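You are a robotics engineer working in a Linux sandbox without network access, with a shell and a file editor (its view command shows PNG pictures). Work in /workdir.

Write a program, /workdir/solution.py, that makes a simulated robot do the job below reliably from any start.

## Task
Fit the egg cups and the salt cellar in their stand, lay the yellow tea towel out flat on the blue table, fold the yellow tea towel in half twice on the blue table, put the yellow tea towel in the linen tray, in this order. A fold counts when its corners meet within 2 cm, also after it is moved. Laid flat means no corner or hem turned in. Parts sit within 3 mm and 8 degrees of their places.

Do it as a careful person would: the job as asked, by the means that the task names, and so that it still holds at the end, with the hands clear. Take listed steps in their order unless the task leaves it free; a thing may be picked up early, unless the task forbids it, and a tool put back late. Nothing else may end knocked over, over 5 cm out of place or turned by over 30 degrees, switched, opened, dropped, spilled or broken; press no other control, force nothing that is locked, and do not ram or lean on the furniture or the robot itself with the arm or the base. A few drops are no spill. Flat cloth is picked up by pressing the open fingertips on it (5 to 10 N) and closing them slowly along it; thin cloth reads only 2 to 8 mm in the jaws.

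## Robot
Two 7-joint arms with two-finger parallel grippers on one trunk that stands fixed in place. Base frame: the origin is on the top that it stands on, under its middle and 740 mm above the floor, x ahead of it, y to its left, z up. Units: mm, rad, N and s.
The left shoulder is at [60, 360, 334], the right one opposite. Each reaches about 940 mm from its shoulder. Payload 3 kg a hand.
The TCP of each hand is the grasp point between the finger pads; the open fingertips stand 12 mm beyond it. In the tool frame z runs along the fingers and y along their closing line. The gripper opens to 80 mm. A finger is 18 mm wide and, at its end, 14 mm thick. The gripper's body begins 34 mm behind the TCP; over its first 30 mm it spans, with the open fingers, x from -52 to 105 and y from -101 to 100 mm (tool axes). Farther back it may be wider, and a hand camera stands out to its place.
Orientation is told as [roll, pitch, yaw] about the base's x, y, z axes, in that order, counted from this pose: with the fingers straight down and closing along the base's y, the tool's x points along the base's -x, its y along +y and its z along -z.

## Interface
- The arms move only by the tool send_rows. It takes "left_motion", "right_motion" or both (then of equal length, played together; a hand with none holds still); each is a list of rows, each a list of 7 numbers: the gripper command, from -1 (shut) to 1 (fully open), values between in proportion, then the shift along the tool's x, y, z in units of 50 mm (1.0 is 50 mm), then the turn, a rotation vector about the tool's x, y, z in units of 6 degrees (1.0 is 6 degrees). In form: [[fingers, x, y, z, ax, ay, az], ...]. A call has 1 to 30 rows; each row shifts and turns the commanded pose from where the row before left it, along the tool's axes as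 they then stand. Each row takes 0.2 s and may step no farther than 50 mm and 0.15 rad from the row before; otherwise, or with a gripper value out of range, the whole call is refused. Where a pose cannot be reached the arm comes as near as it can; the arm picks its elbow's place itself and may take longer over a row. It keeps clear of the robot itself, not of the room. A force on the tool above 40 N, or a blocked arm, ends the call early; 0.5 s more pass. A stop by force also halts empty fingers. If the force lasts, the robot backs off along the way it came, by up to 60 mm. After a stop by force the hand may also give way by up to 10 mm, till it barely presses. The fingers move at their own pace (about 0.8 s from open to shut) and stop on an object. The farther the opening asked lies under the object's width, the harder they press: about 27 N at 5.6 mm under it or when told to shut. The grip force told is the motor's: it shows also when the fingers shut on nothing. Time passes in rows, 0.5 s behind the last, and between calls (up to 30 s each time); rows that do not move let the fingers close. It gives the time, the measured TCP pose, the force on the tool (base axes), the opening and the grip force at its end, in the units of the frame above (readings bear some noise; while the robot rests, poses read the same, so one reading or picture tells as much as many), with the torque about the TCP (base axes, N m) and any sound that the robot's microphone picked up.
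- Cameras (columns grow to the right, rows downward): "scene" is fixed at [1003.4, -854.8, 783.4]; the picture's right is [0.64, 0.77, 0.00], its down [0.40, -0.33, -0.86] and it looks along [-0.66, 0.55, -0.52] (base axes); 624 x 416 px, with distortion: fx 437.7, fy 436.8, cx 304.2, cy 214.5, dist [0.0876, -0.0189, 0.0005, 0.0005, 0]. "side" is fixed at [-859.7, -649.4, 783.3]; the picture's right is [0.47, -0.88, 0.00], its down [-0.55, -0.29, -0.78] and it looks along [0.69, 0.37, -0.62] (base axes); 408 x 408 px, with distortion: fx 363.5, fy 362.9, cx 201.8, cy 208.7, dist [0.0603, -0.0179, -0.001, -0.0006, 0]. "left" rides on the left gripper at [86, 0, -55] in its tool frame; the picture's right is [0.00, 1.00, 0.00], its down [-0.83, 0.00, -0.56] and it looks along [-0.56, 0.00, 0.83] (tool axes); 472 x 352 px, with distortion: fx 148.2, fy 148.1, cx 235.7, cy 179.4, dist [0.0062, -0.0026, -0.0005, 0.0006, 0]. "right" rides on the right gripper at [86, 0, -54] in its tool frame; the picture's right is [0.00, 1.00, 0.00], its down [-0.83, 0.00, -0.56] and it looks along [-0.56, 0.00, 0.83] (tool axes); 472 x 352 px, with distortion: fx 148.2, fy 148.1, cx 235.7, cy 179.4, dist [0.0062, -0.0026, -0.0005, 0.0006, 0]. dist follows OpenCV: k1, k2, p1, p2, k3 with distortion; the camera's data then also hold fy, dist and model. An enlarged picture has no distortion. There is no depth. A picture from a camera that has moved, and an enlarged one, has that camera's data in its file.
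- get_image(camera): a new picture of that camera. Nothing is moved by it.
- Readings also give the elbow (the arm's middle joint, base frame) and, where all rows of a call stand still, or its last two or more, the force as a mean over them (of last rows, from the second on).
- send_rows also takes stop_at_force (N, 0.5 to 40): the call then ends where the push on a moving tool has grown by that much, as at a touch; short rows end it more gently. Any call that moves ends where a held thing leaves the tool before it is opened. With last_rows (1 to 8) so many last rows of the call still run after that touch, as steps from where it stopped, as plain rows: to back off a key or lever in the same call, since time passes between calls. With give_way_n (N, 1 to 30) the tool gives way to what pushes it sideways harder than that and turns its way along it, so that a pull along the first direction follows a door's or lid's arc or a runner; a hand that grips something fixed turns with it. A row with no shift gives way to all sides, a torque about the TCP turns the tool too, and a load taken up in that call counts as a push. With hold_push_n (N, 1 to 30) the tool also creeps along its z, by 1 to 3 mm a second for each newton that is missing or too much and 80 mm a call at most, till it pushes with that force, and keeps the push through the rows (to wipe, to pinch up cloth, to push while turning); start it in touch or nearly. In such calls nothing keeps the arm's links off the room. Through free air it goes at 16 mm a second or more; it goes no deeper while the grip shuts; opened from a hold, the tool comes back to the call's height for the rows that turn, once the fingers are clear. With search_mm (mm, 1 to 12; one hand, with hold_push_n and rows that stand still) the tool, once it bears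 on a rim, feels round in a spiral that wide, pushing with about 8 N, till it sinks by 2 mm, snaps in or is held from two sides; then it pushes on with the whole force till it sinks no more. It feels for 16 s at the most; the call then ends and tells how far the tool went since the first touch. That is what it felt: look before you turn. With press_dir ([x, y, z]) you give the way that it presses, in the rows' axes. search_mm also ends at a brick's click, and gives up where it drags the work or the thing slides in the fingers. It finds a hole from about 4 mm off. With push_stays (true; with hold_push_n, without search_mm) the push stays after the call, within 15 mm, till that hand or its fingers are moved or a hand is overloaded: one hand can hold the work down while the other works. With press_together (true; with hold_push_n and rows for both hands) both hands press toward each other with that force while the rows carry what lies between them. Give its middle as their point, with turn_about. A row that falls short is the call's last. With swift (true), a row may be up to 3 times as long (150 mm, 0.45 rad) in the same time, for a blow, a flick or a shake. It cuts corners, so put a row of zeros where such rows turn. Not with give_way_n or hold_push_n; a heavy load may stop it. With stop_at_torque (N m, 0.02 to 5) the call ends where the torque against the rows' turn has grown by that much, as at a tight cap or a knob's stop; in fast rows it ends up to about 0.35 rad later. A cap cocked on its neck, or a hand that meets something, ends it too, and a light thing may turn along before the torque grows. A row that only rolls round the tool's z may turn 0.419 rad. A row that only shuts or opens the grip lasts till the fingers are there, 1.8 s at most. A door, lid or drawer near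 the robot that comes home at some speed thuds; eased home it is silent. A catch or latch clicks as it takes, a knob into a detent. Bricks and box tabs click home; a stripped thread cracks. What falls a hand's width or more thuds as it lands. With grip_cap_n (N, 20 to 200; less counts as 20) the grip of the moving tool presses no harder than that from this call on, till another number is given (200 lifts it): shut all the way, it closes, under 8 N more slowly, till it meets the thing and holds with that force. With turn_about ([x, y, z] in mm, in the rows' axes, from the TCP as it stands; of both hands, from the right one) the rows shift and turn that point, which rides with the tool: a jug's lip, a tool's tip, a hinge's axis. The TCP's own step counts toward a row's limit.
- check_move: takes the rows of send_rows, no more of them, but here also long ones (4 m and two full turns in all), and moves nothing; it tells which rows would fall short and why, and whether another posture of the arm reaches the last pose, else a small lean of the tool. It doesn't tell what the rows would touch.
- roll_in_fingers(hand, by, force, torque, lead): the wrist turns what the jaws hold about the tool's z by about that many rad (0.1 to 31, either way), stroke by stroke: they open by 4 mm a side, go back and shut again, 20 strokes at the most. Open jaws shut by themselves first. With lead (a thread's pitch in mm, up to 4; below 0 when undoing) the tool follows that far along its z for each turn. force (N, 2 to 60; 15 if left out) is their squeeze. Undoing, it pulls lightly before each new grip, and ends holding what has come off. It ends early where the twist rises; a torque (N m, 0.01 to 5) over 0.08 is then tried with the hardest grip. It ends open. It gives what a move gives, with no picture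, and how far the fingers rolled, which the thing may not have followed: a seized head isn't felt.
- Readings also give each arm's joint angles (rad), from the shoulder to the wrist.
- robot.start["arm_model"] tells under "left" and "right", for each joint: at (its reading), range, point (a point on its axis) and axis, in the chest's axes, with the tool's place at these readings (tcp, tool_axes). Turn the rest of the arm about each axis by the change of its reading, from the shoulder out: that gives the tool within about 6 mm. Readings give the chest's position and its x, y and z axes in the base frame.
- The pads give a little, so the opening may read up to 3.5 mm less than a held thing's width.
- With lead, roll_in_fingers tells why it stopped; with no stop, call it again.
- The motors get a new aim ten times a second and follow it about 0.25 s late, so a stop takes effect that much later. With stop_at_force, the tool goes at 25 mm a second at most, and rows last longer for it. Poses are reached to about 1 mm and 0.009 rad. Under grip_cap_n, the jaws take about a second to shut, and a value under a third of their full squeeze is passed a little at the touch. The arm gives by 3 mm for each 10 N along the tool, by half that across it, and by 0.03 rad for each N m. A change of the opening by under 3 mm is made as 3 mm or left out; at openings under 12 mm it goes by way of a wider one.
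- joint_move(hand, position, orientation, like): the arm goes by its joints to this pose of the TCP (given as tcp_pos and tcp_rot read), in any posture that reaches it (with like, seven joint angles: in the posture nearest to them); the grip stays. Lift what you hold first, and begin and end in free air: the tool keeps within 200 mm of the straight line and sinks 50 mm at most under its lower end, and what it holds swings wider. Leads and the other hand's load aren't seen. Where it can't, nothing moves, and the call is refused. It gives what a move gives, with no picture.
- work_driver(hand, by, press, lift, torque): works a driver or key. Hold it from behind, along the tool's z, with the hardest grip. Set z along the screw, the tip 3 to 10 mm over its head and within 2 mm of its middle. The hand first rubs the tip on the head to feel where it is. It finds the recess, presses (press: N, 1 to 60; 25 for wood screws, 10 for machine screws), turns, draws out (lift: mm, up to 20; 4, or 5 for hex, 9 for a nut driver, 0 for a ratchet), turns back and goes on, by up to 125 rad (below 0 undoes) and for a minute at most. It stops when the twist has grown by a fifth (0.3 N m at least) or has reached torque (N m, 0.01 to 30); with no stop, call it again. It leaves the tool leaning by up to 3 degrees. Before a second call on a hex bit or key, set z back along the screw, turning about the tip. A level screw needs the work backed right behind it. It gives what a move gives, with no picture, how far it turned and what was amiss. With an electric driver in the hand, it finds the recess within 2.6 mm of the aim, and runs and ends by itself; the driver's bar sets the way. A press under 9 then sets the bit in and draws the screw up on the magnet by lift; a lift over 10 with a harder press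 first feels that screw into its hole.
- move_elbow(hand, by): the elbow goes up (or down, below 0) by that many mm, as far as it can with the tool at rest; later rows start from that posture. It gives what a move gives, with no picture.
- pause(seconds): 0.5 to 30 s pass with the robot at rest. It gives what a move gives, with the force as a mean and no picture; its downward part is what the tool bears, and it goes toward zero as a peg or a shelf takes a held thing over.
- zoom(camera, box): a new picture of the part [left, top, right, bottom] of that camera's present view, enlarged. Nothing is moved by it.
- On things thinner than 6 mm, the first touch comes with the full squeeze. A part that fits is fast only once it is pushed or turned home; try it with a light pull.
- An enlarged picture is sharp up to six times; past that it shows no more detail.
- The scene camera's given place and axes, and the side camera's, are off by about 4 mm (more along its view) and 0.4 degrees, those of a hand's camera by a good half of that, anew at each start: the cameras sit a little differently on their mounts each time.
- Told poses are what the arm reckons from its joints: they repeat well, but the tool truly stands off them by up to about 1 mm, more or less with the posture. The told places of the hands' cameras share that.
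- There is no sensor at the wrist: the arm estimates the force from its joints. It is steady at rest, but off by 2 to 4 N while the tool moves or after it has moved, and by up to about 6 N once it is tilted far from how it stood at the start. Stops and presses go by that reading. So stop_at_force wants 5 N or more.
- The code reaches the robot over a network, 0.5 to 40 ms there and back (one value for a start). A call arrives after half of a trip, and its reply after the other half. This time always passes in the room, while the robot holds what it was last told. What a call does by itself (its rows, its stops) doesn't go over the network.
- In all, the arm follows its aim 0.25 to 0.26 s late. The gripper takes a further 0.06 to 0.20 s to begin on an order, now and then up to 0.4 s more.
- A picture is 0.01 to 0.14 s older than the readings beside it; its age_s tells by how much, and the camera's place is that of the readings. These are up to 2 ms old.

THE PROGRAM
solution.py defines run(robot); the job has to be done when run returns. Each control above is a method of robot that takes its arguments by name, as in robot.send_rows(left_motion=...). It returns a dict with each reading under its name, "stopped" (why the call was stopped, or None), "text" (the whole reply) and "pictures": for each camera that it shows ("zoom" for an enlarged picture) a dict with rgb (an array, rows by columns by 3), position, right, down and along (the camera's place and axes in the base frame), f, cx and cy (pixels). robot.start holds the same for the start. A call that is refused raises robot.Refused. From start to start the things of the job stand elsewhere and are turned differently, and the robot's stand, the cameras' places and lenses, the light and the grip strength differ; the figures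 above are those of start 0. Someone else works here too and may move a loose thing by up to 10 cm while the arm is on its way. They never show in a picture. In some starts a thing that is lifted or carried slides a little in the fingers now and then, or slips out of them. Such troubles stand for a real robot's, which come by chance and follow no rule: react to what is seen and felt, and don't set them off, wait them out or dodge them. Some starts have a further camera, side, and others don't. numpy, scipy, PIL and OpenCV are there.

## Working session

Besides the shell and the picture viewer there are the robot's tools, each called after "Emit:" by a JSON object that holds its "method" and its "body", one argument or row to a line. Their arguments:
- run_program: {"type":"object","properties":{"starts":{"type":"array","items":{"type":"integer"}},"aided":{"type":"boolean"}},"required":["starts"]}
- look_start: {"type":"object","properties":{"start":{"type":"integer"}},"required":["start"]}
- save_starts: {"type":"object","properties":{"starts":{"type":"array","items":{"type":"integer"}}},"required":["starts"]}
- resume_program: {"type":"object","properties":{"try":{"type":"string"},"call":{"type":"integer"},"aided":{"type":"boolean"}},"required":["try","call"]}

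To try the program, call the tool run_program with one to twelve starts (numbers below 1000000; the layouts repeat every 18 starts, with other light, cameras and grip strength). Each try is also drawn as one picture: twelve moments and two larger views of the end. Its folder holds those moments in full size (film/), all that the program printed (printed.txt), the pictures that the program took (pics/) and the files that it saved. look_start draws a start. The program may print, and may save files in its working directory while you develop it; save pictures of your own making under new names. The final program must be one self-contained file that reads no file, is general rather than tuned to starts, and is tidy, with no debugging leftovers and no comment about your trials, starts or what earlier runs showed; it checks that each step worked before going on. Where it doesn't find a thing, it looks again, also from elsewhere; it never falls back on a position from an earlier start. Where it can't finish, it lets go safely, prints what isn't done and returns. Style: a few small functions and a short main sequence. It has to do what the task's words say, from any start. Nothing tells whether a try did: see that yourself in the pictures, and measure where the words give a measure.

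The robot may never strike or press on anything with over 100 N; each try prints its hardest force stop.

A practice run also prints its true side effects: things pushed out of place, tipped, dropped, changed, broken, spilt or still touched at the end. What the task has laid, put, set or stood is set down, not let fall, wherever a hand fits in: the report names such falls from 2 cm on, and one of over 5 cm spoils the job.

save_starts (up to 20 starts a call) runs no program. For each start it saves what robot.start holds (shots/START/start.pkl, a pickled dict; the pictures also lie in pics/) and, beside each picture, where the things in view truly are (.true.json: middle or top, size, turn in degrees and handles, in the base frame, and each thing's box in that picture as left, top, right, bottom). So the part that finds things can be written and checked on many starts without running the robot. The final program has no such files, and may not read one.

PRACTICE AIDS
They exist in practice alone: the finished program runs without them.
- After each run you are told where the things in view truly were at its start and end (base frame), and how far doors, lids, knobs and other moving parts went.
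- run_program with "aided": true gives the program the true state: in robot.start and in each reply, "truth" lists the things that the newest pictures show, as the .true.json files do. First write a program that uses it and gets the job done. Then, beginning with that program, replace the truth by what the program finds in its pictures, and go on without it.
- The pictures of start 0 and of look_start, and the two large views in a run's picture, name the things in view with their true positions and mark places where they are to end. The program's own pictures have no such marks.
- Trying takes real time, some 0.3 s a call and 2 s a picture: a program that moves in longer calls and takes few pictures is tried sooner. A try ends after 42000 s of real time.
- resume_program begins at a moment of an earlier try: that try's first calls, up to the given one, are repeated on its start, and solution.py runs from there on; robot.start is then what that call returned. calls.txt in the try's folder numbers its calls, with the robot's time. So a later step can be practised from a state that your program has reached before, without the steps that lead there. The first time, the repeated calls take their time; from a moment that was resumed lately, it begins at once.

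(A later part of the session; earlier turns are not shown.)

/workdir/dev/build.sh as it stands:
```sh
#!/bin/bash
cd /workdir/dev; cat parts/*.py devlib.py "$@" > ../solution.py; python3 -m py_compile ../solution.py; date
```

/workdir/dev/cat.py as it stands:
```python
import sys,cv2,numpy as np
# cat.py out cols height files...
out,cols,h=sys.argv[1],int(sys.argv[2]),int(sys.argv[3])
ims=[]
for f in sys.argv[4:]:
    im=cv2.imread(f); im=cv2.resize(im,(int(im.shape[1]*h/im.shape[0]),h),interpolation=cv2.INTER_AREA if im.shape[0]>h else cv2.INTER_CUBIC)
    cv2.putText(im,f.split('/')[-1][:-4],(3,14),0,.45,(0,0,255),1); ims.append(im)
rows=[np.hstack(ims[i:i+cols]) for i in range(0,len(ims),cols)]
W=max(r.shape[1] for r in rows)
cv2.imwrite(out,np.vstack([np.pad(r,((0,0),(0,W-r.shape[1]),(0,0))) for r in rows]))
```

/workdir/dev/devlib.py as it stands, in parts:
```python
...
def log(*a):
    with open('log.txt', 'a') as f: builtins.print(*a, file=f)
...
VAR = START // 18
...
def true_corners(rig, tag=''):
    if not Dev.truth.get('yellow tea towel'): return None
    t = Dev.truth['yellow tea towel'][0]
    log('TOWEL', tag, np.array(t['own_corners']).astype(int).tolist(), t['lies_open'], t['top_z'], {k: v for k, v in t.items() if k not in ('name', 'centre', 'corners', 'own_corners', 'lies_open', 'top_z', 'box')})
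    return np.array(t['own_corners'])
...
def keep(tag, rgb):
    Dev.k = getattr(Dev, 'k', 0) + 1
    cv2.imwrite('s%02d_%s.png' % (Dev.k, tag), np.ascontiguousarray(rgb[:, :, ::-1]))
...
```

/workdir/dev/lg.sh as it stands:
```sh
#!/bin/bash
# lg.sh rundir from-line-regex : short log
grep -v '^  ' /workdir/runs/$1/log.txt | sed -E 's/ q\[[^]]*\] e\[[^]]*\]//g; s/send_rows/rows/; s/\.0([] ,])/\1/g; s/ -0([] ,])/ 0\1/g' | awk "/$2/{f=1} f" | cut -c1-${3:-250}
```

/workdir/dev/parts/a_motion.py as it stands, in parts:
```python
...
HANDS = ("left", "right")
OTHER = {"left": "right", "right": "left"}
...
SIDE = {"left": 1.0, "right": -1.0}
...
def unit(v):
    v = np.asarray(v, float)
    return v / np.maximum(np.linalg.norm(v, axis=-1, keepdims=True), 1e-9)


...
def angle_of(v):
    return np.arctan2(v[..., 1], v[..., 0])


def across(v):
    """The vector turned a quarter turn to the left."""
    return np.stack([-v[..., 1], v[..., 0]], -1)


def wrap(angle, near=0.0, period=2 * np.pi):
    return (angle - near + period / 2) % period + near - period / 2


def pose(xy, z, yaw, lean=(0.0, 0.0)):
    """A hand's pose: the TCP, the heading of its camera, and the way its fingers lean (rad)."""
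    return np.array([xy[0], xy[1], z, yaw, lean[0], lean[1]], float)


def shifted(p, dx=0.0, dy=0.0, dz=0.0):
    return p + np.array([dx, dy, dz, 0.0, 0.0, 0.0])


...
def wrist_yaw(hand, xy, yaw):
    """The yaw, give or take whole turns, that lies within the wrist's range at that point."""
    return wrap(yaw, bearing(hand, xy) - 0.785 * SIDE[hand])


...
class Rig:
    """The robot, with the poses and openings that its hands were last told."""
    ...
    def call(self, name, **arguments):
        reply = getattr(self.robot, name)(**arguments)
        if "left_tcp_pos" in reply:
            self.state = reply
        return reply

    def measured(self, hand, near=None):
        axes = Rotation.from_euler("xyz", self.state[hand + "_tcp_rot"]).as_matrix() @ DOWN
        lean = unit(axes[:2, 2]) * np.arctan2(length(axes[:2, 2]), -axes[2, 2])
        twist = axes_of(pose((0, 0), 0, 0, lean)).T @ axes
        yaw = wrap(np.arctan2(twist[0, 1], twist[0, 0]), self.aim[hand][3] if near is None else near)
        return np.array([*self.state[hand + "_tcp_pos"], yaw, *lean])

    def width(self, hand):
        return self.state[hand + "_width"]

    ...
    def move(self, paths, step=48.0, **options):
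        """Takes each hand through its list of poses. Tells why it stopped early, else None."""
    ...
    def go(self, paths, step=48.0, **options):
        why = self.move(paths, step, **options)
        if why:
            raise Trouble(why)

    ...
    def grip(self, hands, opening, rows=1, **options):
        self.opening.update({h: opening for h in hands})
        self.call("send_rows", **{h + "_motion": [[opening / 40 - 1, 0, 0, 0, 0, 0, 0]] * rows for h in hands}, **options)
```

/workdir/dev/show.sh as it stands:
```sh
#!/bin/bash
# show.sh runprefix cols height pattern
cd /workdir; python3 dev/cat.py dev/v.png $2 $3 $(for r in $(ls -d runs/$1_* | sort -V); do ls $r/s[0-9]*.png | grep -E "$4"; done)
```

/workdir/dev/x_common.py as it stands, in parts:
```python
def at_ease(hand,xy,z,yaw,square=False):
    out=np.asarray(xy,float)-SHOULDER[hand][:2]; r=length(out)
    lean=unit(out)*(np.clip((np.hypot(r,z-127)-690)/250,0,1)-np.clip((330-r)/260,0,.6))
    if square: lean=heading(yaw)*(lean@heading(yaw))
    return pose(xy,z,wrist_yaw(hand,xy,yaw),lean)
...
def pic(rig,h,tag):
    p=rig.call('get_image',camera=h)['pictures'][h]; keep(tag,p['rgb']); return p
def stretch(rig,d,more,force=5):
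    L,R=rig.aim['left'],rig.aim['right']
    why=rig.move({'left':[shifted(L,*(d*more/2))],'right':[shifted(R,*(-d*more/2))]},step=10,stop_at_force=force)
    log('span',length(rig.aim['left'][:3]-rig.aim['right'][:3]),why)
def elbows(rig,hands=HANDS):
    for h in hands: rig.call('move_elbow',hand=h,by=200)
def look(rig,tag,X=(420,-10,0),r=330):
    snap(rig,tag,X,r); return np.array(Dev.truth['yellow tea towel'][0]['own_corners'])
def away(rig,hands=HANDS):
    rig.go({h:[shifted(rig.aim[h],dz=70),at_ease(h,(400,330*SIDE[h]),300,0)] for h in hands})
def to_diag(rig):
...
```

```bash
cd /workdir; cat dev/e1.py dev/e2.py | cut -c1-230 | head -70; for r in 002_start2 003_start2; do echo == $r; ls runs/$r | head -8 | tr '\n' ' '; cat runs/$r/log.txt runs/$r/printed.txt 2>/dev/null | cut -c1-170 | head -42; done
```

```text
def run(robot):
    b=B(robot)
    print(robot.start.get('truth'))
    tw=b.thing('towel')[0]
    r=b.call('zoom',camera='scene',box=[90,260,240,370]); print({k:(v if k!='rgb' else v.shape) for k,v in r['pictures']['zoom'].items()}); print(r['text'])
    r=b.call('zoom',camera='scene',box=[270,200,400,320]); print({k:(v if k!='rgb' else v.shape) for k,v in r['pictures']['zoom'].items()})
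    r=b.move('right',[140,-880,300],down(-1.57,0.3)); print(r['text'])
    r=b.call('get_image',camera='right'); print(r['text'])
    r=b.call('zoom',camera='right',box=[136,60,336,260]); print({k:(v if k!='rgb' else v.shape) for k,v in r['pictures']['zoom'].items()})
    c=np.array(tw['own_corners'][0]); m=np.array(tw['centre']); d=(m-c)[:2]; d/=np.linalg.norm(d)
    p=c[:2]+d*18
    yaw=np.arctan2(d[1],d[0])
    b.move('right',[*p,40],down(yaw),g=0)
    b.move('right',[*p,15])
    r=b.move('right',[*p,15],n=5,hold_push_n=7); print(r['text'])
    r=b.move('right',b.pose('right')[0],n=10,g=-1,hold_push_n=7); print(r['text'])
    b.call('get_image',camera='right')
    b.move('right',[*p,300]);b.move('right',[*p,650])
    b.call('get_image',camera='scene'); print(b.thing('towel'))
    r=b.call('check_move',right_motion=b.rows('right',[450,-300,650],down(0),n=3)); print(r)
    b.move('right',[450,-500,650],down(-0.5))
    b.move('right',[450,-200,650],down(0))
    b.call('pause',seconds=1)
    b.call('get_image',camera='scene'); print(b.thing('towel'))
    b.call('get_image',camera='side')
    r=b.call('check_move',left_motion=b.rows('left',[0,0,100],down(0),n=10)); print(r)
    print(time.time()-b.t0)
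def run(robot):
    b=B(robot); b.init()
    b.move('left',[450,400,300],down(0))
    b.path([{'right':([400,100,640],None,None)},{'right':([400,130,590],None,None),'step':20},{'right':([400,-220,330],None,None),'step':35},{'right':([400,-270,330],None,None),'step':25}])
    b.snap((400,-50,100)); c=b.corners()
    d=np.array([0,-1.]); p=c[2,:2]+22*d
    b.move('left',[*p,200],down(0))
    b.call('get_image',camera='left')
    b.pinch('left',p,-1.57+0.0)
    b.call('get_image',camera='left')
    b.move2(([400,190,340],None,None),([400,-330,340],None,None))
    b.snap((400,-50,200)); c=b.corners()
    b.move2(([400,205,340],None,None),([400,-335,340],None,None),step=10)
    b.snap((400,-50,200)); c=b.corners(); b.snap((400,-50,200),cam='side')
    b.path([{'left':([250,230,300],None,None),'right':([250,-310,300],None,None)},{'left':([250,230,260],None,None),'right':([250,-310,260],None,None),'step':20},
      {'left':([480,230,60],None,None),'right':([480,-310,60],None,None),'step':30},{'left':([530,230,40],None,None),'right':([530,-310,40],None,None),'step':25}])
    b.snap((400,-50,0)); c=b.corners(); b.snap((400,-50,0),cam='side')
== 002_start2
calls.txt film film.png pics printed.txt solution.py [{'name': 'egg cup stand', 'centre': [474.0, -502.0, 8.0], 'size': [132.0, 132.0, 16.0], 'yaw': 95.0, 'tilt': 0, 'foot_top_z': [0.0, 16.0]}, {'name': 'banded egg cup', 'c
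zoom real 0.7 t None None right None None None None None ['zoom']
{'position': array([ 735.7, -930.9, 1123.2]), 'right': array([0.7, 0.7, 0. ]), 'down': array([ 0.6, -0.6, -0.6]), 'along': array([-0.4,  0.4, -0.8]), 'f': 1416.2, 'cx': 8
3.80 times; it has an f, cx and cy of its own
zoom real 0.4 t None None right None None None None None ['zoom']
{'position': array([ 735.7, -930.9, 1123.2]), 'right': array([0.7, 0.7, 0. ]), 'down': array([ 0.6, -0.6, -0.6]), 'along': array([-0.4,  0.4, -0.8]), 'f': 1291.1, 'cx': 2
send_rows real 2.9 t 3.0 None right [140.2, -880.2, 300.0] [-0.002, 0.3, -1.572] [-0.1, 1.4, -0.3] 80.0 0.1 []
t: 3.0
left_tcp_pos: [624.5, -46.5, 305.8]
left_tcp_rot: [0.0, 0.0, 0.0]
left_wrist_force: [0.0, 0.0, 0.0]
left_wrist_torque: [0.0, 0.0, -0.01]
left_width: 80.0
left_grip_force: 0.0
left_joint angles: [0.56, 0.485, 0.08, 1.459, -0.04, 1.199, 0.648]
left_elbow: [243.0, 237.1, 575.0]
right_tcp_pos: [140.2, -880.2, 300.0]
right_tcp_rot: [-0.002, 0.3, -1.572]
right_wrist_force: [-0.1, 1.4, -0.3]
right_wrist_torque: [-0.32, 0.19, -0.13]
right_width: 80.0
right_grip_force: 0.1
right_joint angles: [-1.527, 0.141, 0.099, 1.929, 0.028, 1.368, 0.136]
right_elbow: [74.0, -486.1, 634.8]
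right joints allow a turn about the tool's z of: [1.92, -3.84]
chest position: [-0.0, -0.0, 333.9]
chest axes: [[1.0, 0.0, 0.0], [0.0, 1.0, -0.0001], [0.0, 0.0001, 1.0]]
get_image real 0.5 t None None right None None None None None ['right']
taken
zoom real 0.4 t None None right None None None None None ['zoom']
{'position': array([ 140.8, -815.1,  377.4]), 'right': array([ 1., -0., -0.]), 'down': array([-0. , -1. ,  0.3]), 'along': array([-0. , -0.3, -1. ]), 'f': 260.3, 'cx': 23
send_rows real 3.2 t 5.1 None right [238.4, -800.4, 40.1] [0.003, 0.004, -2.302] [0.2, -1.0, -0.5] 40.0 0.1 []
send_rows real 2.9 t 5.8 None right [238.4, -801.6, 15.3] [0.003, 0.005, -2.301] [-1.0, 2.2, 1.1] 40.0 0.1 []
send_rows real 5.6 t 7.4 None right [238.2, -801.7, 14.7] [0.011, 0.002, -2.299] [0.1, 1.9, 5.9] 40.0 0.1 []
t: 7.4
left_tcp_pos: [624.3, -46.6, 305.7]
left_tcp_rot: [0.0, 0.0, 0.0]
left_wrist_force: [0.3, 0.8, -1.5]
left_wrist_torque: [-0.09, 0.01, 0.0]
left_width: 80.0
left_grip_force: 0.1
left_joint angles: [0.56, 0.485, 0.08, 1.459, -0.04, 1.199, 0.648]
== 003_start2
calls.txt film film.png pics printed.txt solution.py get_image real 0.8 t None None right None None None None None ['scene']
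get_image real 0.5 t None None right None None None None None ['side']
send_rows real 10.3 t 25.1 None left [449.9, 399.3, 300.4] [0.0, 0.0, 0.0] [2.4, -0.5, 0.5] 80.0 0.1 []
send_rows real 22.9 t 31.2 None right [400.2, -270.3, 329.7] [-0.005, 0.004, 0.007] [1.0, 2.0, -2.3] 2.2 25.8 []
zoom real 1.0 t None None right None None None None None ['zoom']
TOWEL [[387.0, -270.0, 329.0], [371.0, -229.0, 22.0], [424.0, 28.0, 1.0], [430.0, 6.0, 6.0]] 0.19 333.0
send_rows real 11.7 t 34.6 None left [423.8, 7.8, 200.0] [0.0, 0.0, 0.0] [-1.3, -0.6, -1.6] 80.0 0.0 []
get_image real 0.6 t None None right None None None None None ['left']
send_rows real 14.8 t 37.9 None left [424.4, 5.6, 15.9] [-0.002, 0.004, -1.573] [-1.1, 0.7, 1.6] 40.0 0.0 []
send_rows real 8.1 t 39.0 None left [424.1, 5.7, 15.4] [0.002, -0.002, -1.573] [0.2, -1.8, 8.7] 40.0 0.0 []
send_rows real 51.5 t 46.5 None left [424.5, 6.2, 15.7] [0.002, -0.007, -1.57] [-0.1, -1.8, 6.9] 4.8 3.7 []
get_image real 1.6 t None None right None None None None None ['left']
send_rows real 6.8 t 47.7 stopped in row 4 (left hand): the held thing left the tool; the commanded pose is now the measured one left [416.4, 65.5, 118.1] [-0.002, -0.003
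zoom real 0.9 t None None right None None None None None ['zoom']
TOWEL [[386.0, -290.0, 332.0], [377.0, -246.0, 24.0], [423.0, 8.0, 1.0], [437.0, -9.0, 9.0]] 0.19 337.0
send_rows real 34.3 t 54.4 None left [400.1, 202.6, 339.2] [-0.003, 0.0, -1.569] [0.3, -1.5, -1.0] 0.0 20.2 []
zoom real 1.3 t None None right None None None None None ['zoom']
TOWEL [[386.0, -336.0, 340.0], [382.0, -301.0, 31.0], [418.0, -47.0, 1.0], [433.0, -63.0, 9.0]] 0.19 345.0
zoom real 0.7 t None None right None None None None None ['zoom']
send_rows real 19.7 t 57.9 None left [250.1, 230.1, 258.6] [-0.002, 0.003, -1.571] [0.0, -2.1, -0.1] 0.0 20.7 []
zoom real 0.7 t None None right None None None None None ['zoom']
TOWEL [[237.0, -310.0, 280.0], [305.0, -267.0, 1.0], [429.0, -54.0, 1.0], [442.0, -73.0, 11.0]] 0.2 285.0
zoom real 0.6 t None None right None None None None None ['zoom']
```

View /workdir/dev/v.png

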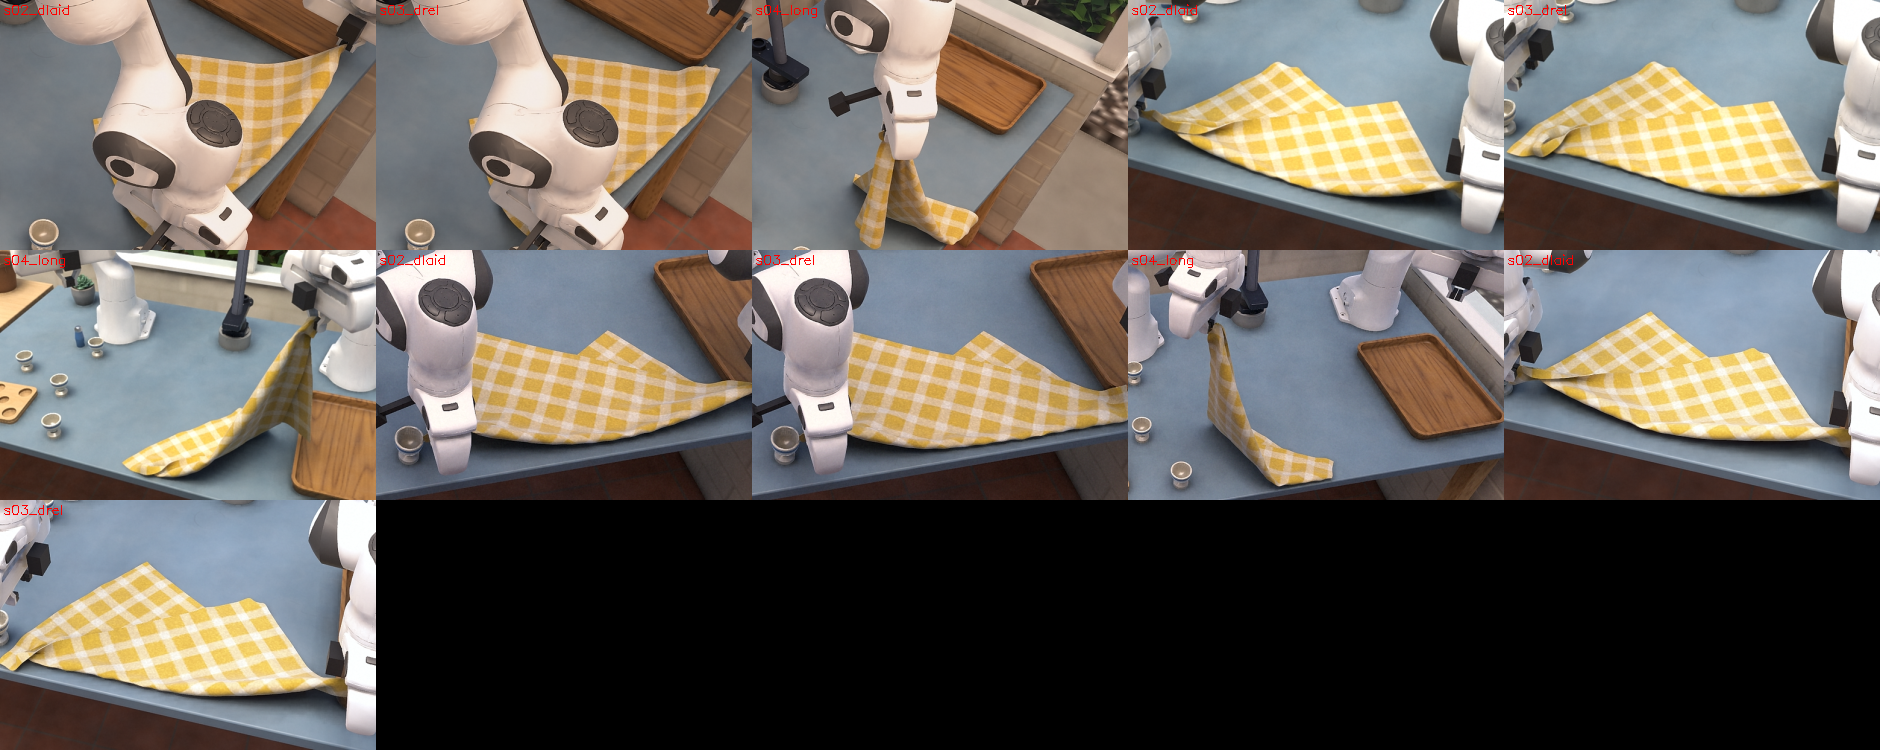

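```bash
cd /workdir/dev; cat > e9.py <<'E'
def still(rig,h,ops,**o):
    rig.opening[h]=ops[-1]
    r=rig.call('send_rows',**{h+'_motion':[[w/40-1,0,0,0,0,0,0] for w in ops]},**o); rig.aim[h][2]=rig.measured(h)[2]; return r
def trial(rig,tag,p,yaw,w,F,ops,h='left'):
    log('TRIAL',tag); rig.opening[h]=w; P=pose(p,0,wrist_yaw(h,p,yaw))
    rig.move({h:[shifted(P,dz=60),shifted(P,dz=22),shifted(P,dz=18)]})
    still(rig,h,[w]*5,hold_push_n=F)
    still(rig,h,ops,hold_push_n=F)
    rig.move({h:[shifted(P,dz=25),shifted(P,dz=60)]},step=20)
    q=rig.call('zoom',camera=h,box=[136,150,336,300])['pictures']['zoom']; keep(tag+'_w%.1f'%rig.width(h),q['rgb']); true_corners(rig)
    rig.move({h:[shifted(P,dz=22)]},step=20); still(rig,h,[w,w]); rig.move({h:[shifted(P,dz=80)]})
    pic(rig,h,tag+'after'); return true_corners(rig)[:,:2]
@guarded
def run(robot):
    rig=Rig(robot); h='left'; rig.aim[h][3]=wrap(rig.aim[h][3],-1.57)
    P=pose((260,200),0,-.5)
    for w in (80,40,0):
        rig.opening[h]=w; P=pose((330,195),0,-1.57); rig.move({h:[shifted(P,dz=100 if w==80 else 30),shifted(P,dz=22),shifted(P,dz=18)]}); r=still(rig,h,[w]*6,hold_push_n=7)
        if w==80: log(r['text'])
    rig.move({h:[shifted(P,dz=100)]}); pic(rig,h,'t0'); c=true_corners(rig)[:,:2]
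    def fr(c): a=unit(c[0]-c[3]); b=unit(c[2]-c[3]); return a,b
    a,b=fr(c); c=trial(rig,'bis30',c[3]+a*28+b*28,angle_of(a+b),40,7,[0,0,0])
    a,b=fr(c); c=trial(rig,'bis30ramp',c[3]+a*28+b*28,angle_of(a+b),40,7,[36,32,28,24,20,16,0,0,0])
    a,b=fr(c); c=trial(rig,'along',c[3]+a*90+b*12,angle_of(b),40,7,[0,0,0])
    a,b=fr(c); c=trial(rig,'perp',c[3]+b*80+a*10,angle_of(a)-1.57,40,7,[0,0,0])
    a,b=fr(c); c=trial(rig,'mid60',c[3]+b*80+a*80,angle_of(a+b),60,7,[0,0,0])
E
./build.sh x_common.py e9.py
```

```text
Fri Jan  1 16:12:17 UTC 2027
```

Emit:
{"method": "resume_program", "body": {
  "try": "009_start2",
  "call": 22,
  "aided": true
}}

```text
start 2: the program ran to its end; ended at 117 s after 53 calls; force stops 5, the hardest at 60 N; side effects: drying towel is still touched; picture: runs/010_start2/film.png
truly, at the start (base frame, mm): egg cup stand middle [474.0, -502.0, 8.0], turned 95.0 degrees; banded egg cup middle [326.0, -532.0, 26.0], turned 41.0 degrees; banded egg cup middle [531.0, -319.0, 26.0], turned 13.0 degrees; banded egg cup middle [199.0, -373.0, 26.0], turned -37.0 degrees; banded egg cup middle [390.0, -382.0, 26.0], turned -21.0 degrees; blue salt cellar middle [168.0, -447.0, 35.0], turned 1.0 degrees; yellow tea towel middle [144.0, -906.0, 22.0], its own corners [[250.0, -788.0, 1.0], [199.0, -888.0, 1.0], [-10.0, -908.0, 1.0], [239.0, -1020.0, 1.0]], 25% lying open; blue table top [210.0, -100.0, 0.0], turned -90.0 degrees; linen tray inside top [361.0, 365.0, 5.0], turned -89.0 degrees; plastic plant pot middle [-85.0, -910.0, 60.0], turned -90.0 degrees; succulent middle [-85.0, -570.0, 53.0], turned 160.0 degrees
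truly, at the end (base frame, mm): egg cup stand middle [474.0, -502.0, 8.0], turned 95.0 degrees; banded egg cup middle [326.0, -532.0, 26.0], turned 41.0 degrees; banded egg cup middle [531.0, -319.0, 26.0], turned 13.0 degrees; banded egg cup middle [199.0, -373.0, 26.0], turned -37.0 degrees; banded egg cup middle [390.0, -382.0, 26.0], turned -21.0 degrees; blue salt cellar middle [168.0, -447.0, 35.0], turned 1.0 degrees; yellow tea towel middle [467.0, -19.0, 13.0], its own corners [[545.0, -300.0, 72.0], [296.0, -118.0, 2.0], [537.0, 265.0, 6.0], [345.0, 115.0, 1.0]], 50% lying open; blue table top [210.0, -100.0, 0.0], turned -90.0 degrees; linen tray inside top [361.0, 365.0, 5.0], turned -89.0 degrees; linen tray middle [361.0, 365.0, 15.0], turned 91.0 degrees
```

```bash
cd /workdir; dev/lg.sh 010_start2 '#1 ' 230 | grep -v -E '^(right|left|chest)_?[a-z]* ?[a-z_]*:|^$'; dev/show.sh 010 4 260 '.'
```

```text
#1 rows r6 t 45.8 l [330.4 194.9 18.8 -90.1 0.1 -0.2] F[-0.8, -0.6, 0.3] w80.0/0.1 
#2 rows r5 t 47.5 l [330.6 194.9 12.5 -90.1 0 -0.1] F[0.1, 1.3, 11] w79.7/0.1 
t: 47.5
left joints allow a turn about the tool's z of: [3.665, -4.189]
#3 rows r3 t 48.6 l [330.3 195 14.9 -90.2 0 -0.1] F[0.1, -0.2, -1.3] w39.7/0 
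#4 rows r5 t 50.4 l [330.5 195.2 12.5 -90.1 0 0] F[-0.9, -1.1, 6.8] w39.7/0.3 
#5 rows r3 t 51.5 l [330.6 195.2 15.3 -90.2 0 0] F[1.5, 0.7, 0.2] w0.0/20.5 
#6 rows r3 t 52.6 l [330.7 195.4 12.4 -90.1 0 0] F[-0.3, -0.5, 0] w0.0/0 stopped in row 3 (left hand): the force on the tool passed its limit at 40 N (the readings
#7 rows r3 t 53.8 l [330.6 195.6 99.9 -90.1 0 0] F[0.1, 0.4, -0.1] w0.0/0.1 
TOWEL  [[545, -301, 72], [290, -121, 2], [533, 282, 1], [310, 111, 1]] 0.58 81 {}
TRIAL bis30
#9 rows r8 t 56.7 l [346.3 103.9 18.5 -11.7 0 0] F[0.9, -0.5, -1] w40.0/0 
#10 rows r6 t 58.5 l [346.3 103.7 14 -11.7 0 0] F[-0.9, 1.4, 9.6] w40.0/0.4 stopped in row 5 (left hand): the force on the tool passed its limit at 50 N (the readings
#11 rows r9 t 61.1 l [346.6 103.8 14.2 -11.7 0.1 0] F[-0.9, 0.3, 6.2] w0.6/0 stopped in row 2 (left hand): the force on the tool passed its limit at 53 N (the readings
#12 rows r3 t 62.3 l [346.9 104.6 60 -11.7 0.1 0] F[-0.8, 0.7, -0.6] w0.6/0.1 
TOWEL  [[545, -301, 72], [290, -121, 2], [533, 282, 1], [304, 110, 1]] 0.57 81 {}
#14 rows r3 t 63.2 l [346.8 104.4 21.7 -11.7 0.1 0] F[1.8, 0.8, -1] w0.6/0 
#15 rows r4 t 64.5 l [346.6 104.4 21.7 -11.7 0.1 0] F[1.7, 0.8, -1.1] w40.6/0.1 
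#16 rows r3 t 65.5 l [346.4 104.7 79.8 -11.7 0.1 -0.1] F[-0.2, -1.3, -0.5] w40.6/0.1 
TOWEL  [[545, -301, 72], [290, -121, 2], [533, 282, 1], [304, 110, 1]] 0.57 81 {}
TRIAL bis30ramp
#18 rows r3 t 66.6 l [341.4 103 17.9 -11.7 0.1 0] F[1.2, -1.2, 0.4] w40.6/0.1 
#19 rows r4 t 68.1 l [341.1 102.6 15.2 -11.7 0.1 0] F[-0.5, 1.3, 2.1] w31.4/0 stopped in row 5 (left hand): the force on the tool passed its limit at 60 N (the readings
#20 rows r9 t 70.6 l [341.5 101.7 14.4 -11.7 0.1 0] F[-1, -2.5, 2.9] w14.4/0 stopped in row 6 (left hand): the force on the tool passed its limit at 47 N (the readings
#21 rows r3 t 71.8 l [341.1 102.2 59.4 -11.7 0.1 0] F[0.6, -1.7, 1.5] w0.0/20.3 
TOWEL  [[545, -301, 72], [290, -121, 2], [533, 282, 1], [301, 110, 1]] 0.57 81 {}
#23 rows r3 t 72.7 l [341.4 101.7 21.6 -11.7 0.1 0] F[1.1, -0.8, 1.3] w0.0/20.9 
#24 rows r4 t 74.2 l [341.3 102 21.5 -11.7 0.1 0] F[0.3, -0.6, 0.1] w40.0/0.1 
#25 rows r3 t 75.2 l [341.8 102.1 79.6 -11.6 0.4 -0.2] F[0, -1.9, -0.2] w40.0/0.1 
TOWEL  [[545, -301, 72], [290, -121, 2], [533, 282, 1], [301, 110, 1]] 0.57 81 {}
TRIAL along
#27 rows r5 t 77.3 l [357.5 38.5 18.4 36.3 0.2 -0.3] F[0.7, -0.7, -0.7] w40.0/0.1 
#28 rows r5 t 78.8 l [357.5 38.3 14.6 36.2 0.4 -0.3] F[0.3, -0.1, 5.9] w40.0/0.1 
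#29 rows r23 t 84.7 l [358 37.3 14.3 36.1 0.4 -0.4] F[3.8, -2.4, 7.1] w3.2/6.2 
#30 rows r4 t 85.9 l [357.4 39 57.5 36 0.2 -0.1] F[0.1, -1.6, 0.5] w2.9/6.3 
TOWEL  [[545, -300, 72], [289, -118, 2], [533, 282, 1], [314, 67, 1]] 0.53 81 {}
#32 rows r3 t 86.8 l [358.3 37.3 23.3 36.1 0.3 -0.3] F[1.3, -2.7, 10.4] w3.5/7.1 
#33 rows r9 t 89.6 l [358.7 36.6 24.4 36 0.3 -0.4] F[0.2, -1.2, 1] w40.0/0.1 
#34 rows r3 t 90.5 l [356.8 38.9 74.8 36.1 0.1 -0.1] F[1.1, -1.3, 0.6] w40.0/0.1 
TOWEL  [[545, -300, 72], [290, -119, 2], [533, 282, 1], [311, 70, 1]] 0.56 81 {}
TRIAL perp
#36 rows r18 t 96.1 l [375.8 116.2 13.5 211.9 0.4 -0.4] F[0.2, -0.1, 6.8] w39.7/0 
#37 rows r5 t 97.6 l [376 116.1 13.5 -148.1 0.4 -0.6] F[-1.4, 0.4, 7.4] w39.7/0 
#38 rows r5 t 99.1 l [375.9 115.4 14.3 -148.2 0.1 -0.3] F[0, -0.5, 4.8] w1.9/26.5 
#39 rows r4 t 100.3 l [375 115.8 58.7 -148.1 0 -0.2] F[0.8, -1.9, -0.6] w1.9/25.7 
TOWEL  [[545, -300, 72], [290, -119, 2], [538, 279, 1], [332, 104, 8]] 0.54 81 {}
#41 rows r3 t 101.2 l [375.3 116 20.1 -148.1 0.1 -0.3] F[0.6, -1.8, 2.3] w1.9/26.4 
#42 rows r4 t 102.7 l [375.2 116 20.1 -148.1 0.1 -0.3] F[0.4, -2, 2.2] w39.7/0 
#43 rows r3 t 103.7 l [375 116.6 80.1 -148.1 0 -0.2] F[0.1, -0.2, -0.6] w39.7/0 
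TOWEL  [[545, -300, 72], [290, -119, 2], [538, 278, 1], [300, 105, 1]] 0.55 81 {}
TRIAL mid60
#45 rows r12 t 108 l [407 82.9 18.2 -11.8 0.2 0.1] F[-0.5, -2, -0.3] w59.8/0.1 
#46 rows r5 t 109.5 l [407.6 82.3 14.3 -12 0.3 -0.5] F[-0.2, -0.6, 7.8] w59.5/0.1 
#47 rows r11 t 112.4 l [407.7 81 14.5 -12.1 0.4 -0.1] F[0.7, -2.5, 6.8] w2.9/12.8 
#48 rows r4 t 113.5 l [406.7 82.4 56.9 -12.1 0.5 -0.3] F[-0.2, -0.5, 1] w2.9/12.2 
TOWEL  [[545, -300, 72], [299, -109, 2], [535, 259, 4], [360, 135, 12]] 0.46 82 {}
#50 rows r3 t 114.5 l [407.1 81.8 19 -12 0.3 -0.2] F[-0.5, -1.6, 0.3] w2.9/12.1 
#51 rows r5 t 116 l [406.5 82.6 18.8 -12 0.3 -0.2] F[0.4, -0.7, -1] w60.2/0 
#52 rows r3 t 116.9 l [406.3 83 80.9 -12 0.4 -0.3] F[1.2, -0.9, -0.2] w60.2/0.1 
TOWEL  [[545, -300, 72], [296, -118, 2], [537, 265, 6], [345, 115, 1]] 0.5 81 {}
REAL 350
```

View /workdir/dev/v.png

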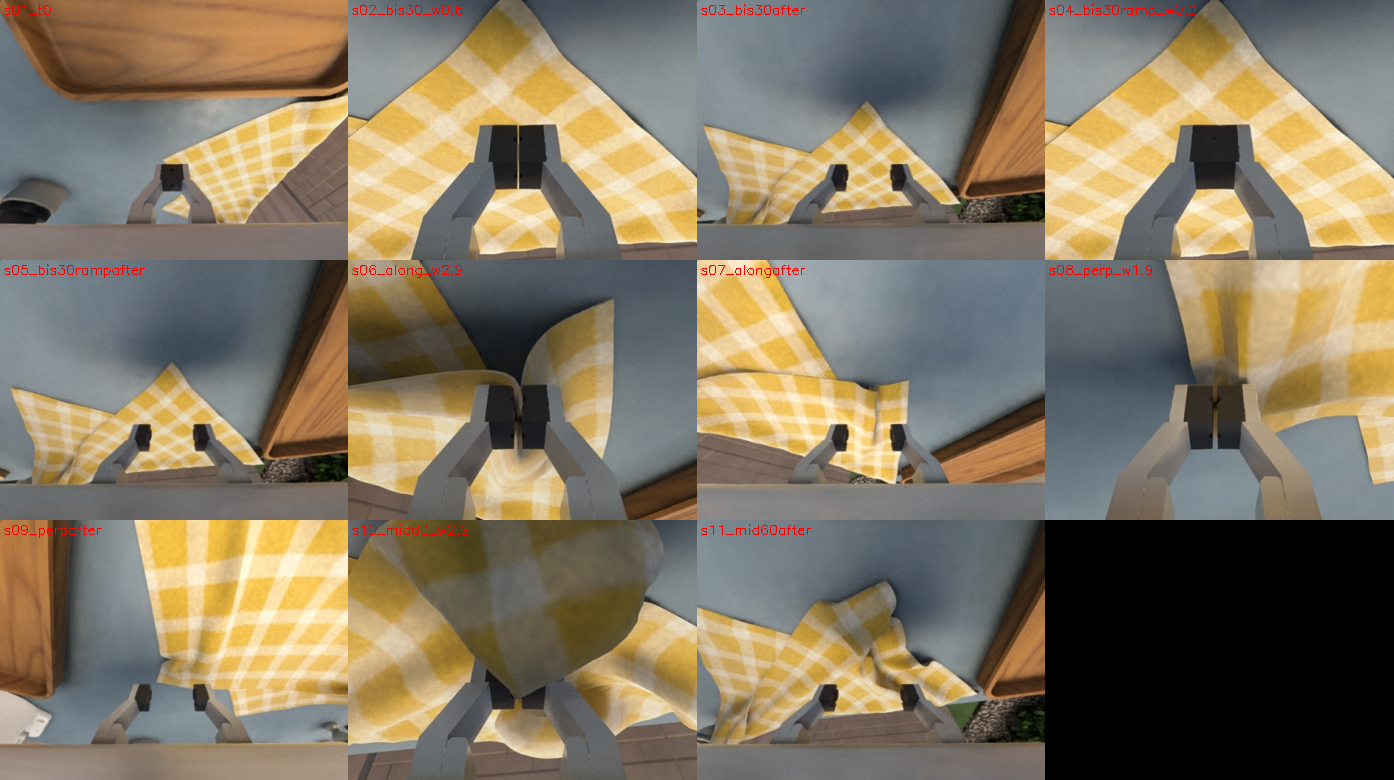

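```bash
cd /workdir/dev; cat >> x_common.py <<'E'
def still(rig,hands,ops,**o):
    rig.opening.update({h:ops[-1] for h in hands})
    r=rig.call('send_rows',**{h+'_motion':[[w/40-1,0,0,0,0,0,0] for w in ops] for h in hands},**o)
    for h in hands: rig.aim[h][2]=rig.measured(h)[2]
    return r
def hem(rig,spots,w=40,z=16.5,F=6,tilt=None):
    # spots: hand -> (xy,yaw)
    P={h:pose(p,z,wrist_yaw(h,p,y),(0,0) if tilt is None else tilt) for h,(p,y) in spots.items()}
    rig.opening.update({h:w for h in spots})
    rig.go({h:[shifted(p,dz=70),shifted(p,dz=10),shifted(p,dz=3),p] for h,p in P.items()})
    for h in spots: still(rig,[h],[w]*4,hold_push_n=F)
    for h in spots: still(rig,[h],[0]*3,hold_push_n=F)
E
cat > e10.py <<'E'
@guarded
def run(robot):
    rig=Rig(robot); to_diag(rig); V=VAR%4
    ys={h:rig.aim[h][1]-6*SIDE[h] for h in HANDS}
    rig.go({h:[at_ease(h,(x,ys[h]),z,-1.57*SIDE[h]) for x,z in [(290,300),(300,265),(420,170),(545,75)]] for h in HANDS},step=32)
    elbows(rig)
    h,k,n=('right',1,2) if V==1 else ('left',3,0)
    rig.go({h:[shifted(rig.aim[h],dx=-10,dy=-25*SIDE[h],dz=-25)]}); rig.grip([h],40); rig.go({h:[shifted(rig.aim[h],dz=100)]}); c=look(rig,'drel')[:,:2]
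    a=unit(c[n]-c[k]); b=unit(c[2-n]-c[k]); b=unit(b-a*(a@b)); p=c[k]+a*25+b*10
    rig.go({h:[at_ease(h,p,160,angle_of(a))]}); hem(rig,{h:(p,angle_of(a))})
    yaw={g:-1.57*SIDE[g] for g in HANDS}
    if V in(0,2): yaw['right']=.785
    rig.go({g:[shifted(rig.aim[g],dz=120),pose((450,-20+205*SIDE[g]),380,yaw[g])] for g in HANDS})
    elbows(rig); stretch(rig,Y,50); look(rig,'long',(450,0,200),400)
    ys={h:rig.aim[h][1]-1.5*SIDE[h] for h in HANDS}
    prof=[[(640,350),(640,220),(540,190),(345,50),(305,20)],[(290,330),(275,275),(490,60),(540,20)],[(600,320),(560,270),(350,45),(305,20)],[(290,330),(275,275),(490,60),(540,20)]][V]
    rig.go({h:[at_ease(h,(x,ys[h]),z,yaw[h]) if i<len(prof)-2 else pose((x,ys[h]),z,yaw[h],(-.6*(V%2),0)) for i,(x,z) in enumerate(prof)] for h in HANDS},step=32)
    look(rig,'laid'); rig.grip(HANDS,40); away(rig); elbows(rig); c=look(rig,'flat')
    # fold 1
    c=c[:,:2]; o=np.argsort(c[:,0]); src={h:max(c[o[:2]],key=lambda p:p[1]*SIDE[h]) for h in HANDS}; dst={h:max(c[o[2:]],key=lambda p:p[1]*SIDE[h]) for h in HANDS}
    w={h:unit(src[OTHER[h]]-src[h]) for h in HANDS}; e={h:across(w[h])*SIDE[h] for h in HANDS}
    yaw={h:angle_of(w[h]) for h in HANDS}; iw=[25,25,40,40][V]
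    S={h:src[h]+e[h]*10+w[h]*iw for h in HANDS}
    rig.go({h:[pose(S[h],120,yaw[h])] for h in HANDS}); hem(rig,{h:(S[h],yaw[h]) for h in HANDS})
    c=look(rig,'f1pinched')[:,:2]; dst={h:max(c[o[2:]],key=lambda p:p[1]*SIDE[h]) for h in HANDS}
    D={h:dst[h]-e[h]*18+w[h]*iw for h in HANDS}
    rig.go({h:[pose(S[h]+(D[h]-S[h])*t,z,yaw[h],-e[h]*l) for t,z,l in[(.04,45,.1),(.25,100,.3),(.5,125,.45),(.75,95,.6),(.96,45,.7),(1,24,.7)]] for h in HANDS},step=25)
    look(rig,'f1held'); rig.grip(HANDS,24); rig.go({h:[shifted(rig.aim[h],*(e[h]*25),20)] for h in HANDS},step=20); away(rig); elbows(rig); c=look(rig,'f1')
E
./build.sh x_common.py e10.py
```

```text
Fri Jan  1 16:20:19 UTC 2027
```

Emit:
{"method": "run_program", "body": {
  "starts": [2,20,38,56],
  "aided": true
}}

```text
start 2: the program ran to its end; ended at 64 s after 39 calls; force stops 1, the hardest at 79 N; side effects: drying towel is still touched; picture: runs/011_start2/film.png
truly, at the start (base frame, mm): egg cup stand middle [474.0, -502.0, 8.0], turned 95.0 degrees; banded egg cup middle [326.0, -532.0, 26.0], turned 41.0 degrees; banded egg cup middle [531.0, -319.0, 26.0], turned 13.0 degrees; banded egg cup middle [199.0, -373.0, 26.0], turned -37.0 degrees; banded egg cup middle [390.0, -382.0, 26.0], turned -21.0 degrees; blue salt cellar middle [168.0, -447.0, 35.0], turned 1.0 degrees; yellow tea towel middle [144.0, -906.0, 22.0], its own corners [[250.0, -788.0, 1.0], [199.0, -888.0, 1.0], [-10.0, -908.0, 1.0], [239.0, -1020.0, 1.0]], 25% lying open; blue table top [210.0, -100.0, 0.0], turned -90.0 degrees; linen tray inside top [361.0, 365.0, 5.0], turned -89.0 degrees; plastic plant pot middle [-85.0, -910.0, 60.0], turned -90.0 degrees; succulent middle [-85.0, -570.0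, 53.0], turned 160.0 degrees
truly, at the end (base frame, mm): egg cup stand middle [474.0, -502.0, 8.0], turned 95.0 degrees; banded egg cup middle [326.0, -532.0, 26.0], turned 41.0 degrees; banded egg cup middle [531.0, -319.0, 26.0], turned 13.0 degrees; banded egg cup middle [199.0, -373.0, 26.0], turned -37.0 degrees; banded egg cup middle [390.0, -382.0, 26.0], turned -21.0 degrees; blue salt cellar middle [168.0, -447.0, 35.0], turned 1.0 degrees; yellow tea towel middle [515.0, -173.0, 4.0], its own corners [[291.0, -246.0, 1.0], [585.0, -233.0, 27.0], [503.0, 70.0, 1.0], [455.0, -275.0, 1.0]], 35% lying open; blue table top [210.0, -100.0, 0.0], turned -90.0 degrees; linen tray inside top [361.0, 365.0, 5.0], turned -89.0 degrees; linen tray middle [361.0, 365.0, 15.0], turned 91.0 degrees
EXC Trouble('stopped in row 7 (right hand): the force on the tool passed its limit at 79 N (the readings are from after the stop); the commanded pose is now the measured one')

start 20: the program ran to its end; ended at 82 s after 46 calls; force stops 3, the hardest at 115 N; side effects: drying towel is still touched; picture: runs/011_start20/film.png
truly, at the start (base frame, mm): egg cup stand middle [474.0, -502.0, 8.0], turned 95.0 degrees; banded egg cup middle [326.0, -532.0, 26.0], turned 41.0 degrees; banded egg cup middle [531.0, -319.0, 26.0], turned 13.0 degrees; banded egg cup middle [199.0, -373.0, 26.0], turned -37.0 degrees; banded egg cup middle [390.0, -382.0, 26.0], turned -21.0 degrees; blue salt cellar middle [168.0, -447.0, 35.0], turned 1.0 degrees; yellow tea towel middle [144.0, -906.0, 22.0], its own corners [[250.0, -788.0, 1.0], [199.0, -888.0, 1.0], [-10.0, -908.0, 1.0], [239.0, -1020.0, 1.0]], 25% lying open; blue table top [210.0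, -100.0, 0.0], turned -90.0 degrees; linen tray inside top [361.0, 365.0, 5.0], turned -89.0 degrees; plastic plant pot middle [-85.0, -910.0, 60.0], turned -90.0 degrees; succulent middle [-85.0, -570.0, 53.0], turned 160.0 degrees
truly, at the end (base frame, mm): egg cup stand middle [474.0, -502.0, 8.0], turned 95.0 degrees; banded egg cup middle [326.0, -532.0, 26.0], turned 41.0 degrees; banded egg cup middle [531.0, -319.0, 26.0], turned 13.0 degrees; banded egg cup middle [199.0, -373.0, 26.0], turned -37.0 degrees; banded egg cup middle [390.0, -382.0, 26.0], turned -21.0 degrees; blue salt cellar middle [168.0, -447.0, 35.0], turned 1.0 degrees; yellow tea towel middle [493.0, -45.0, 10.0], its own corners [[475.0, -286.0, 4.0], [527.0, -297.0, 2.0], [573.0, 207.0, 1.0], [504.0, 212.0, 3.0]], 34% lying open; blue table top [210.0, -100.0, 0.0], turned -90.0 degrees; linen tray inside top [361.0, 365.0, 5.0], turned -89.0 degrees; linen tray middle [361.0, 365.0, 15.0], turned 91.0 degrees
EXC Trouble('stopped in row 15 (right hand): the force on the tool passed its limit at 115 N (the readings are from after the stop); the commanded pose is now the measured one')

start 38: the program ran to its end; ended at 70 s after 39 calls; force stops 1, the hardest at 133 N; side effects: drying towel is still touched; picture: runs/011_start38/film.png
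truly, at the start (base frame, mm): egg cup stand middle [474.0, -502.0, 8.0], turned 95.0 degrees; banded egg cup middle [326.0, -532.0, 26.0], turned 41.0 degrees; banded egg cup middle [531.0, -319.0, 26.0], turned 13.0 degrees; banded egg cup middle [199.0, -373.0, 26.0], turned -37.0 degrees; banded egg cup middle [390.0, -382.0, 26.0], turned -21.0 degrees; blue salt cellar middle [168.0, -447.0, 35.0], turned 1.0 degrees; yellow tea towel middle [144.0, -906.0, 22.0], its own corners [[250.0, -788.0, 1.0], [199.0, -888.0, 1.0], [-10.0, -908.0, 1.0], [239.0, -1020.0, 1.0]], 25% lying open; blue table top [210.0, -100.0, 0.0], turned -90.0 degrees; linen tray inside top [361.0, 365.0, 5.0], turned -89.0 degrees; plastic plant pot middle [-85.0, -910.0, 60.0], turned -90.0 degrees; succulent middle [-85.0, -570.0, 53.0], turned 160.0 degrees
truly, at the end (base frame, mm): egg cup stand middle [474.0, -502.0, 8.0], turned 95.0 degrees; banded egg cup middle [326.0, -532.0, 26.0], turned 41.0 degrees; banded egg cup middle [531.0, -319.0, 26.0], turned 13.0 degrees; banded egg cup middle [199.0, -373.0, 26.0], turned -37.0 degrees; banded egg cup middle [390.0, -382.0, 26.0], turned -21.0 degrees; blue salt cellar middle [168.0, -447.0, 35.0], turned 1.0 degrees; yellow tea towel middle [449.0, -11.0, 1.0], its own corners [[276.0, -241.0, 1.0], [600.0, -192.0, 5.0], [604.0, 248.0, -28.0], [288.0, 212.0, 1.0]], 88% lying open; blue table top [210.0, -100.0, 0.0], turned -90.0 degrees; linen tray inside top [361.0, 367.0, 5.0], turned -89.0 degrees; linen tray middle [361.0, 367.0, 15.0], turned 91.0 degrees
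EXC Trouble('stopped in row 5 (right hand): the force on the tool passed its limit at 133 N (the readings are from after the stop); the commanded pose is now the measured one')

start 56: the program ran to its end; ended at 89 s after 53 calls; force stops 1, the hardest at 53 N; side effects: none; picture: runs/011_start56/film.png
truly, at the start (base frame, mm): egg cup stand middle [474.0, -502.0, 8.0], turned 95.0 degrees; banded egg cup middle [326.0, -532.0, 26.0], turned 41.0 degrees; banded egg cup middle [531.0, -319.0, 26.0], turned 13.0 degrees; banded egg cup middle [199.0, -373.0, 26.0], turned -37.0 degrees; banded egg cup middle [390.0, -382.0, 26.0], turned -21.0 degrees; blue salt cellar middle [168.0, -447.0, 35.0], turned 1.0 degrees; yellow tea towel middle [144.0, -906.0, 22.0], its own corners [[250.0, -788.0, 1.0], [199.0, -888.0, 1.0], [-10.0, -908.0, 1.0], [239.0, -1020.0, 1.0]], 25% lying open; blue table top [210.0, -100.0, 0.0], turned -90.0 degrees; linen tray inside top [361.0, 365.0, 5.0], turned -89.0 degrees; plastic plant pot middle [-85.0, -910.0, 60.0], turned -90.0 degrees; succulent middle [-85.0, -570.0, 53.0], turned 160.0 degrees
truly, at the end (base frame, mm): egg cup stand middle [474.0, -502.0, 8.0], turned 95.0 degrees; banded egg cup middle [326.0, -532.0, 26.0], turned 41.0 degrees; banded egg cup middle [531.0, -319.0, 26.0], turned 13.0 degrees; banded egg cup middle [199.0, -373.0, 26.0], turned -37.0 degrees; banded egg cup middle [390.0, -382.0, 26.0], turned -21.0 degrees; blue salt cellar middle [168.0, -447.0, 35.0], turned 1.0 degrees; yellow tea towel middle [415.0, -39.0, 3.0], its own corners [[601.0, -268.0, 0.0], [281.0, -244.0, 12.0], [364.0, 207.0, 1.0], [571.0, 219.0, 4.0]], 82% lying open; blue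 table top [210.0, -100.0, 0.0], turned -90.0 degrees; linen tray inside top [361.0, 365.0, 5.0], turned -89.0 degrees; linen tray middle [361.0, 365.0, 15.0], turned 91.0 degrees
```

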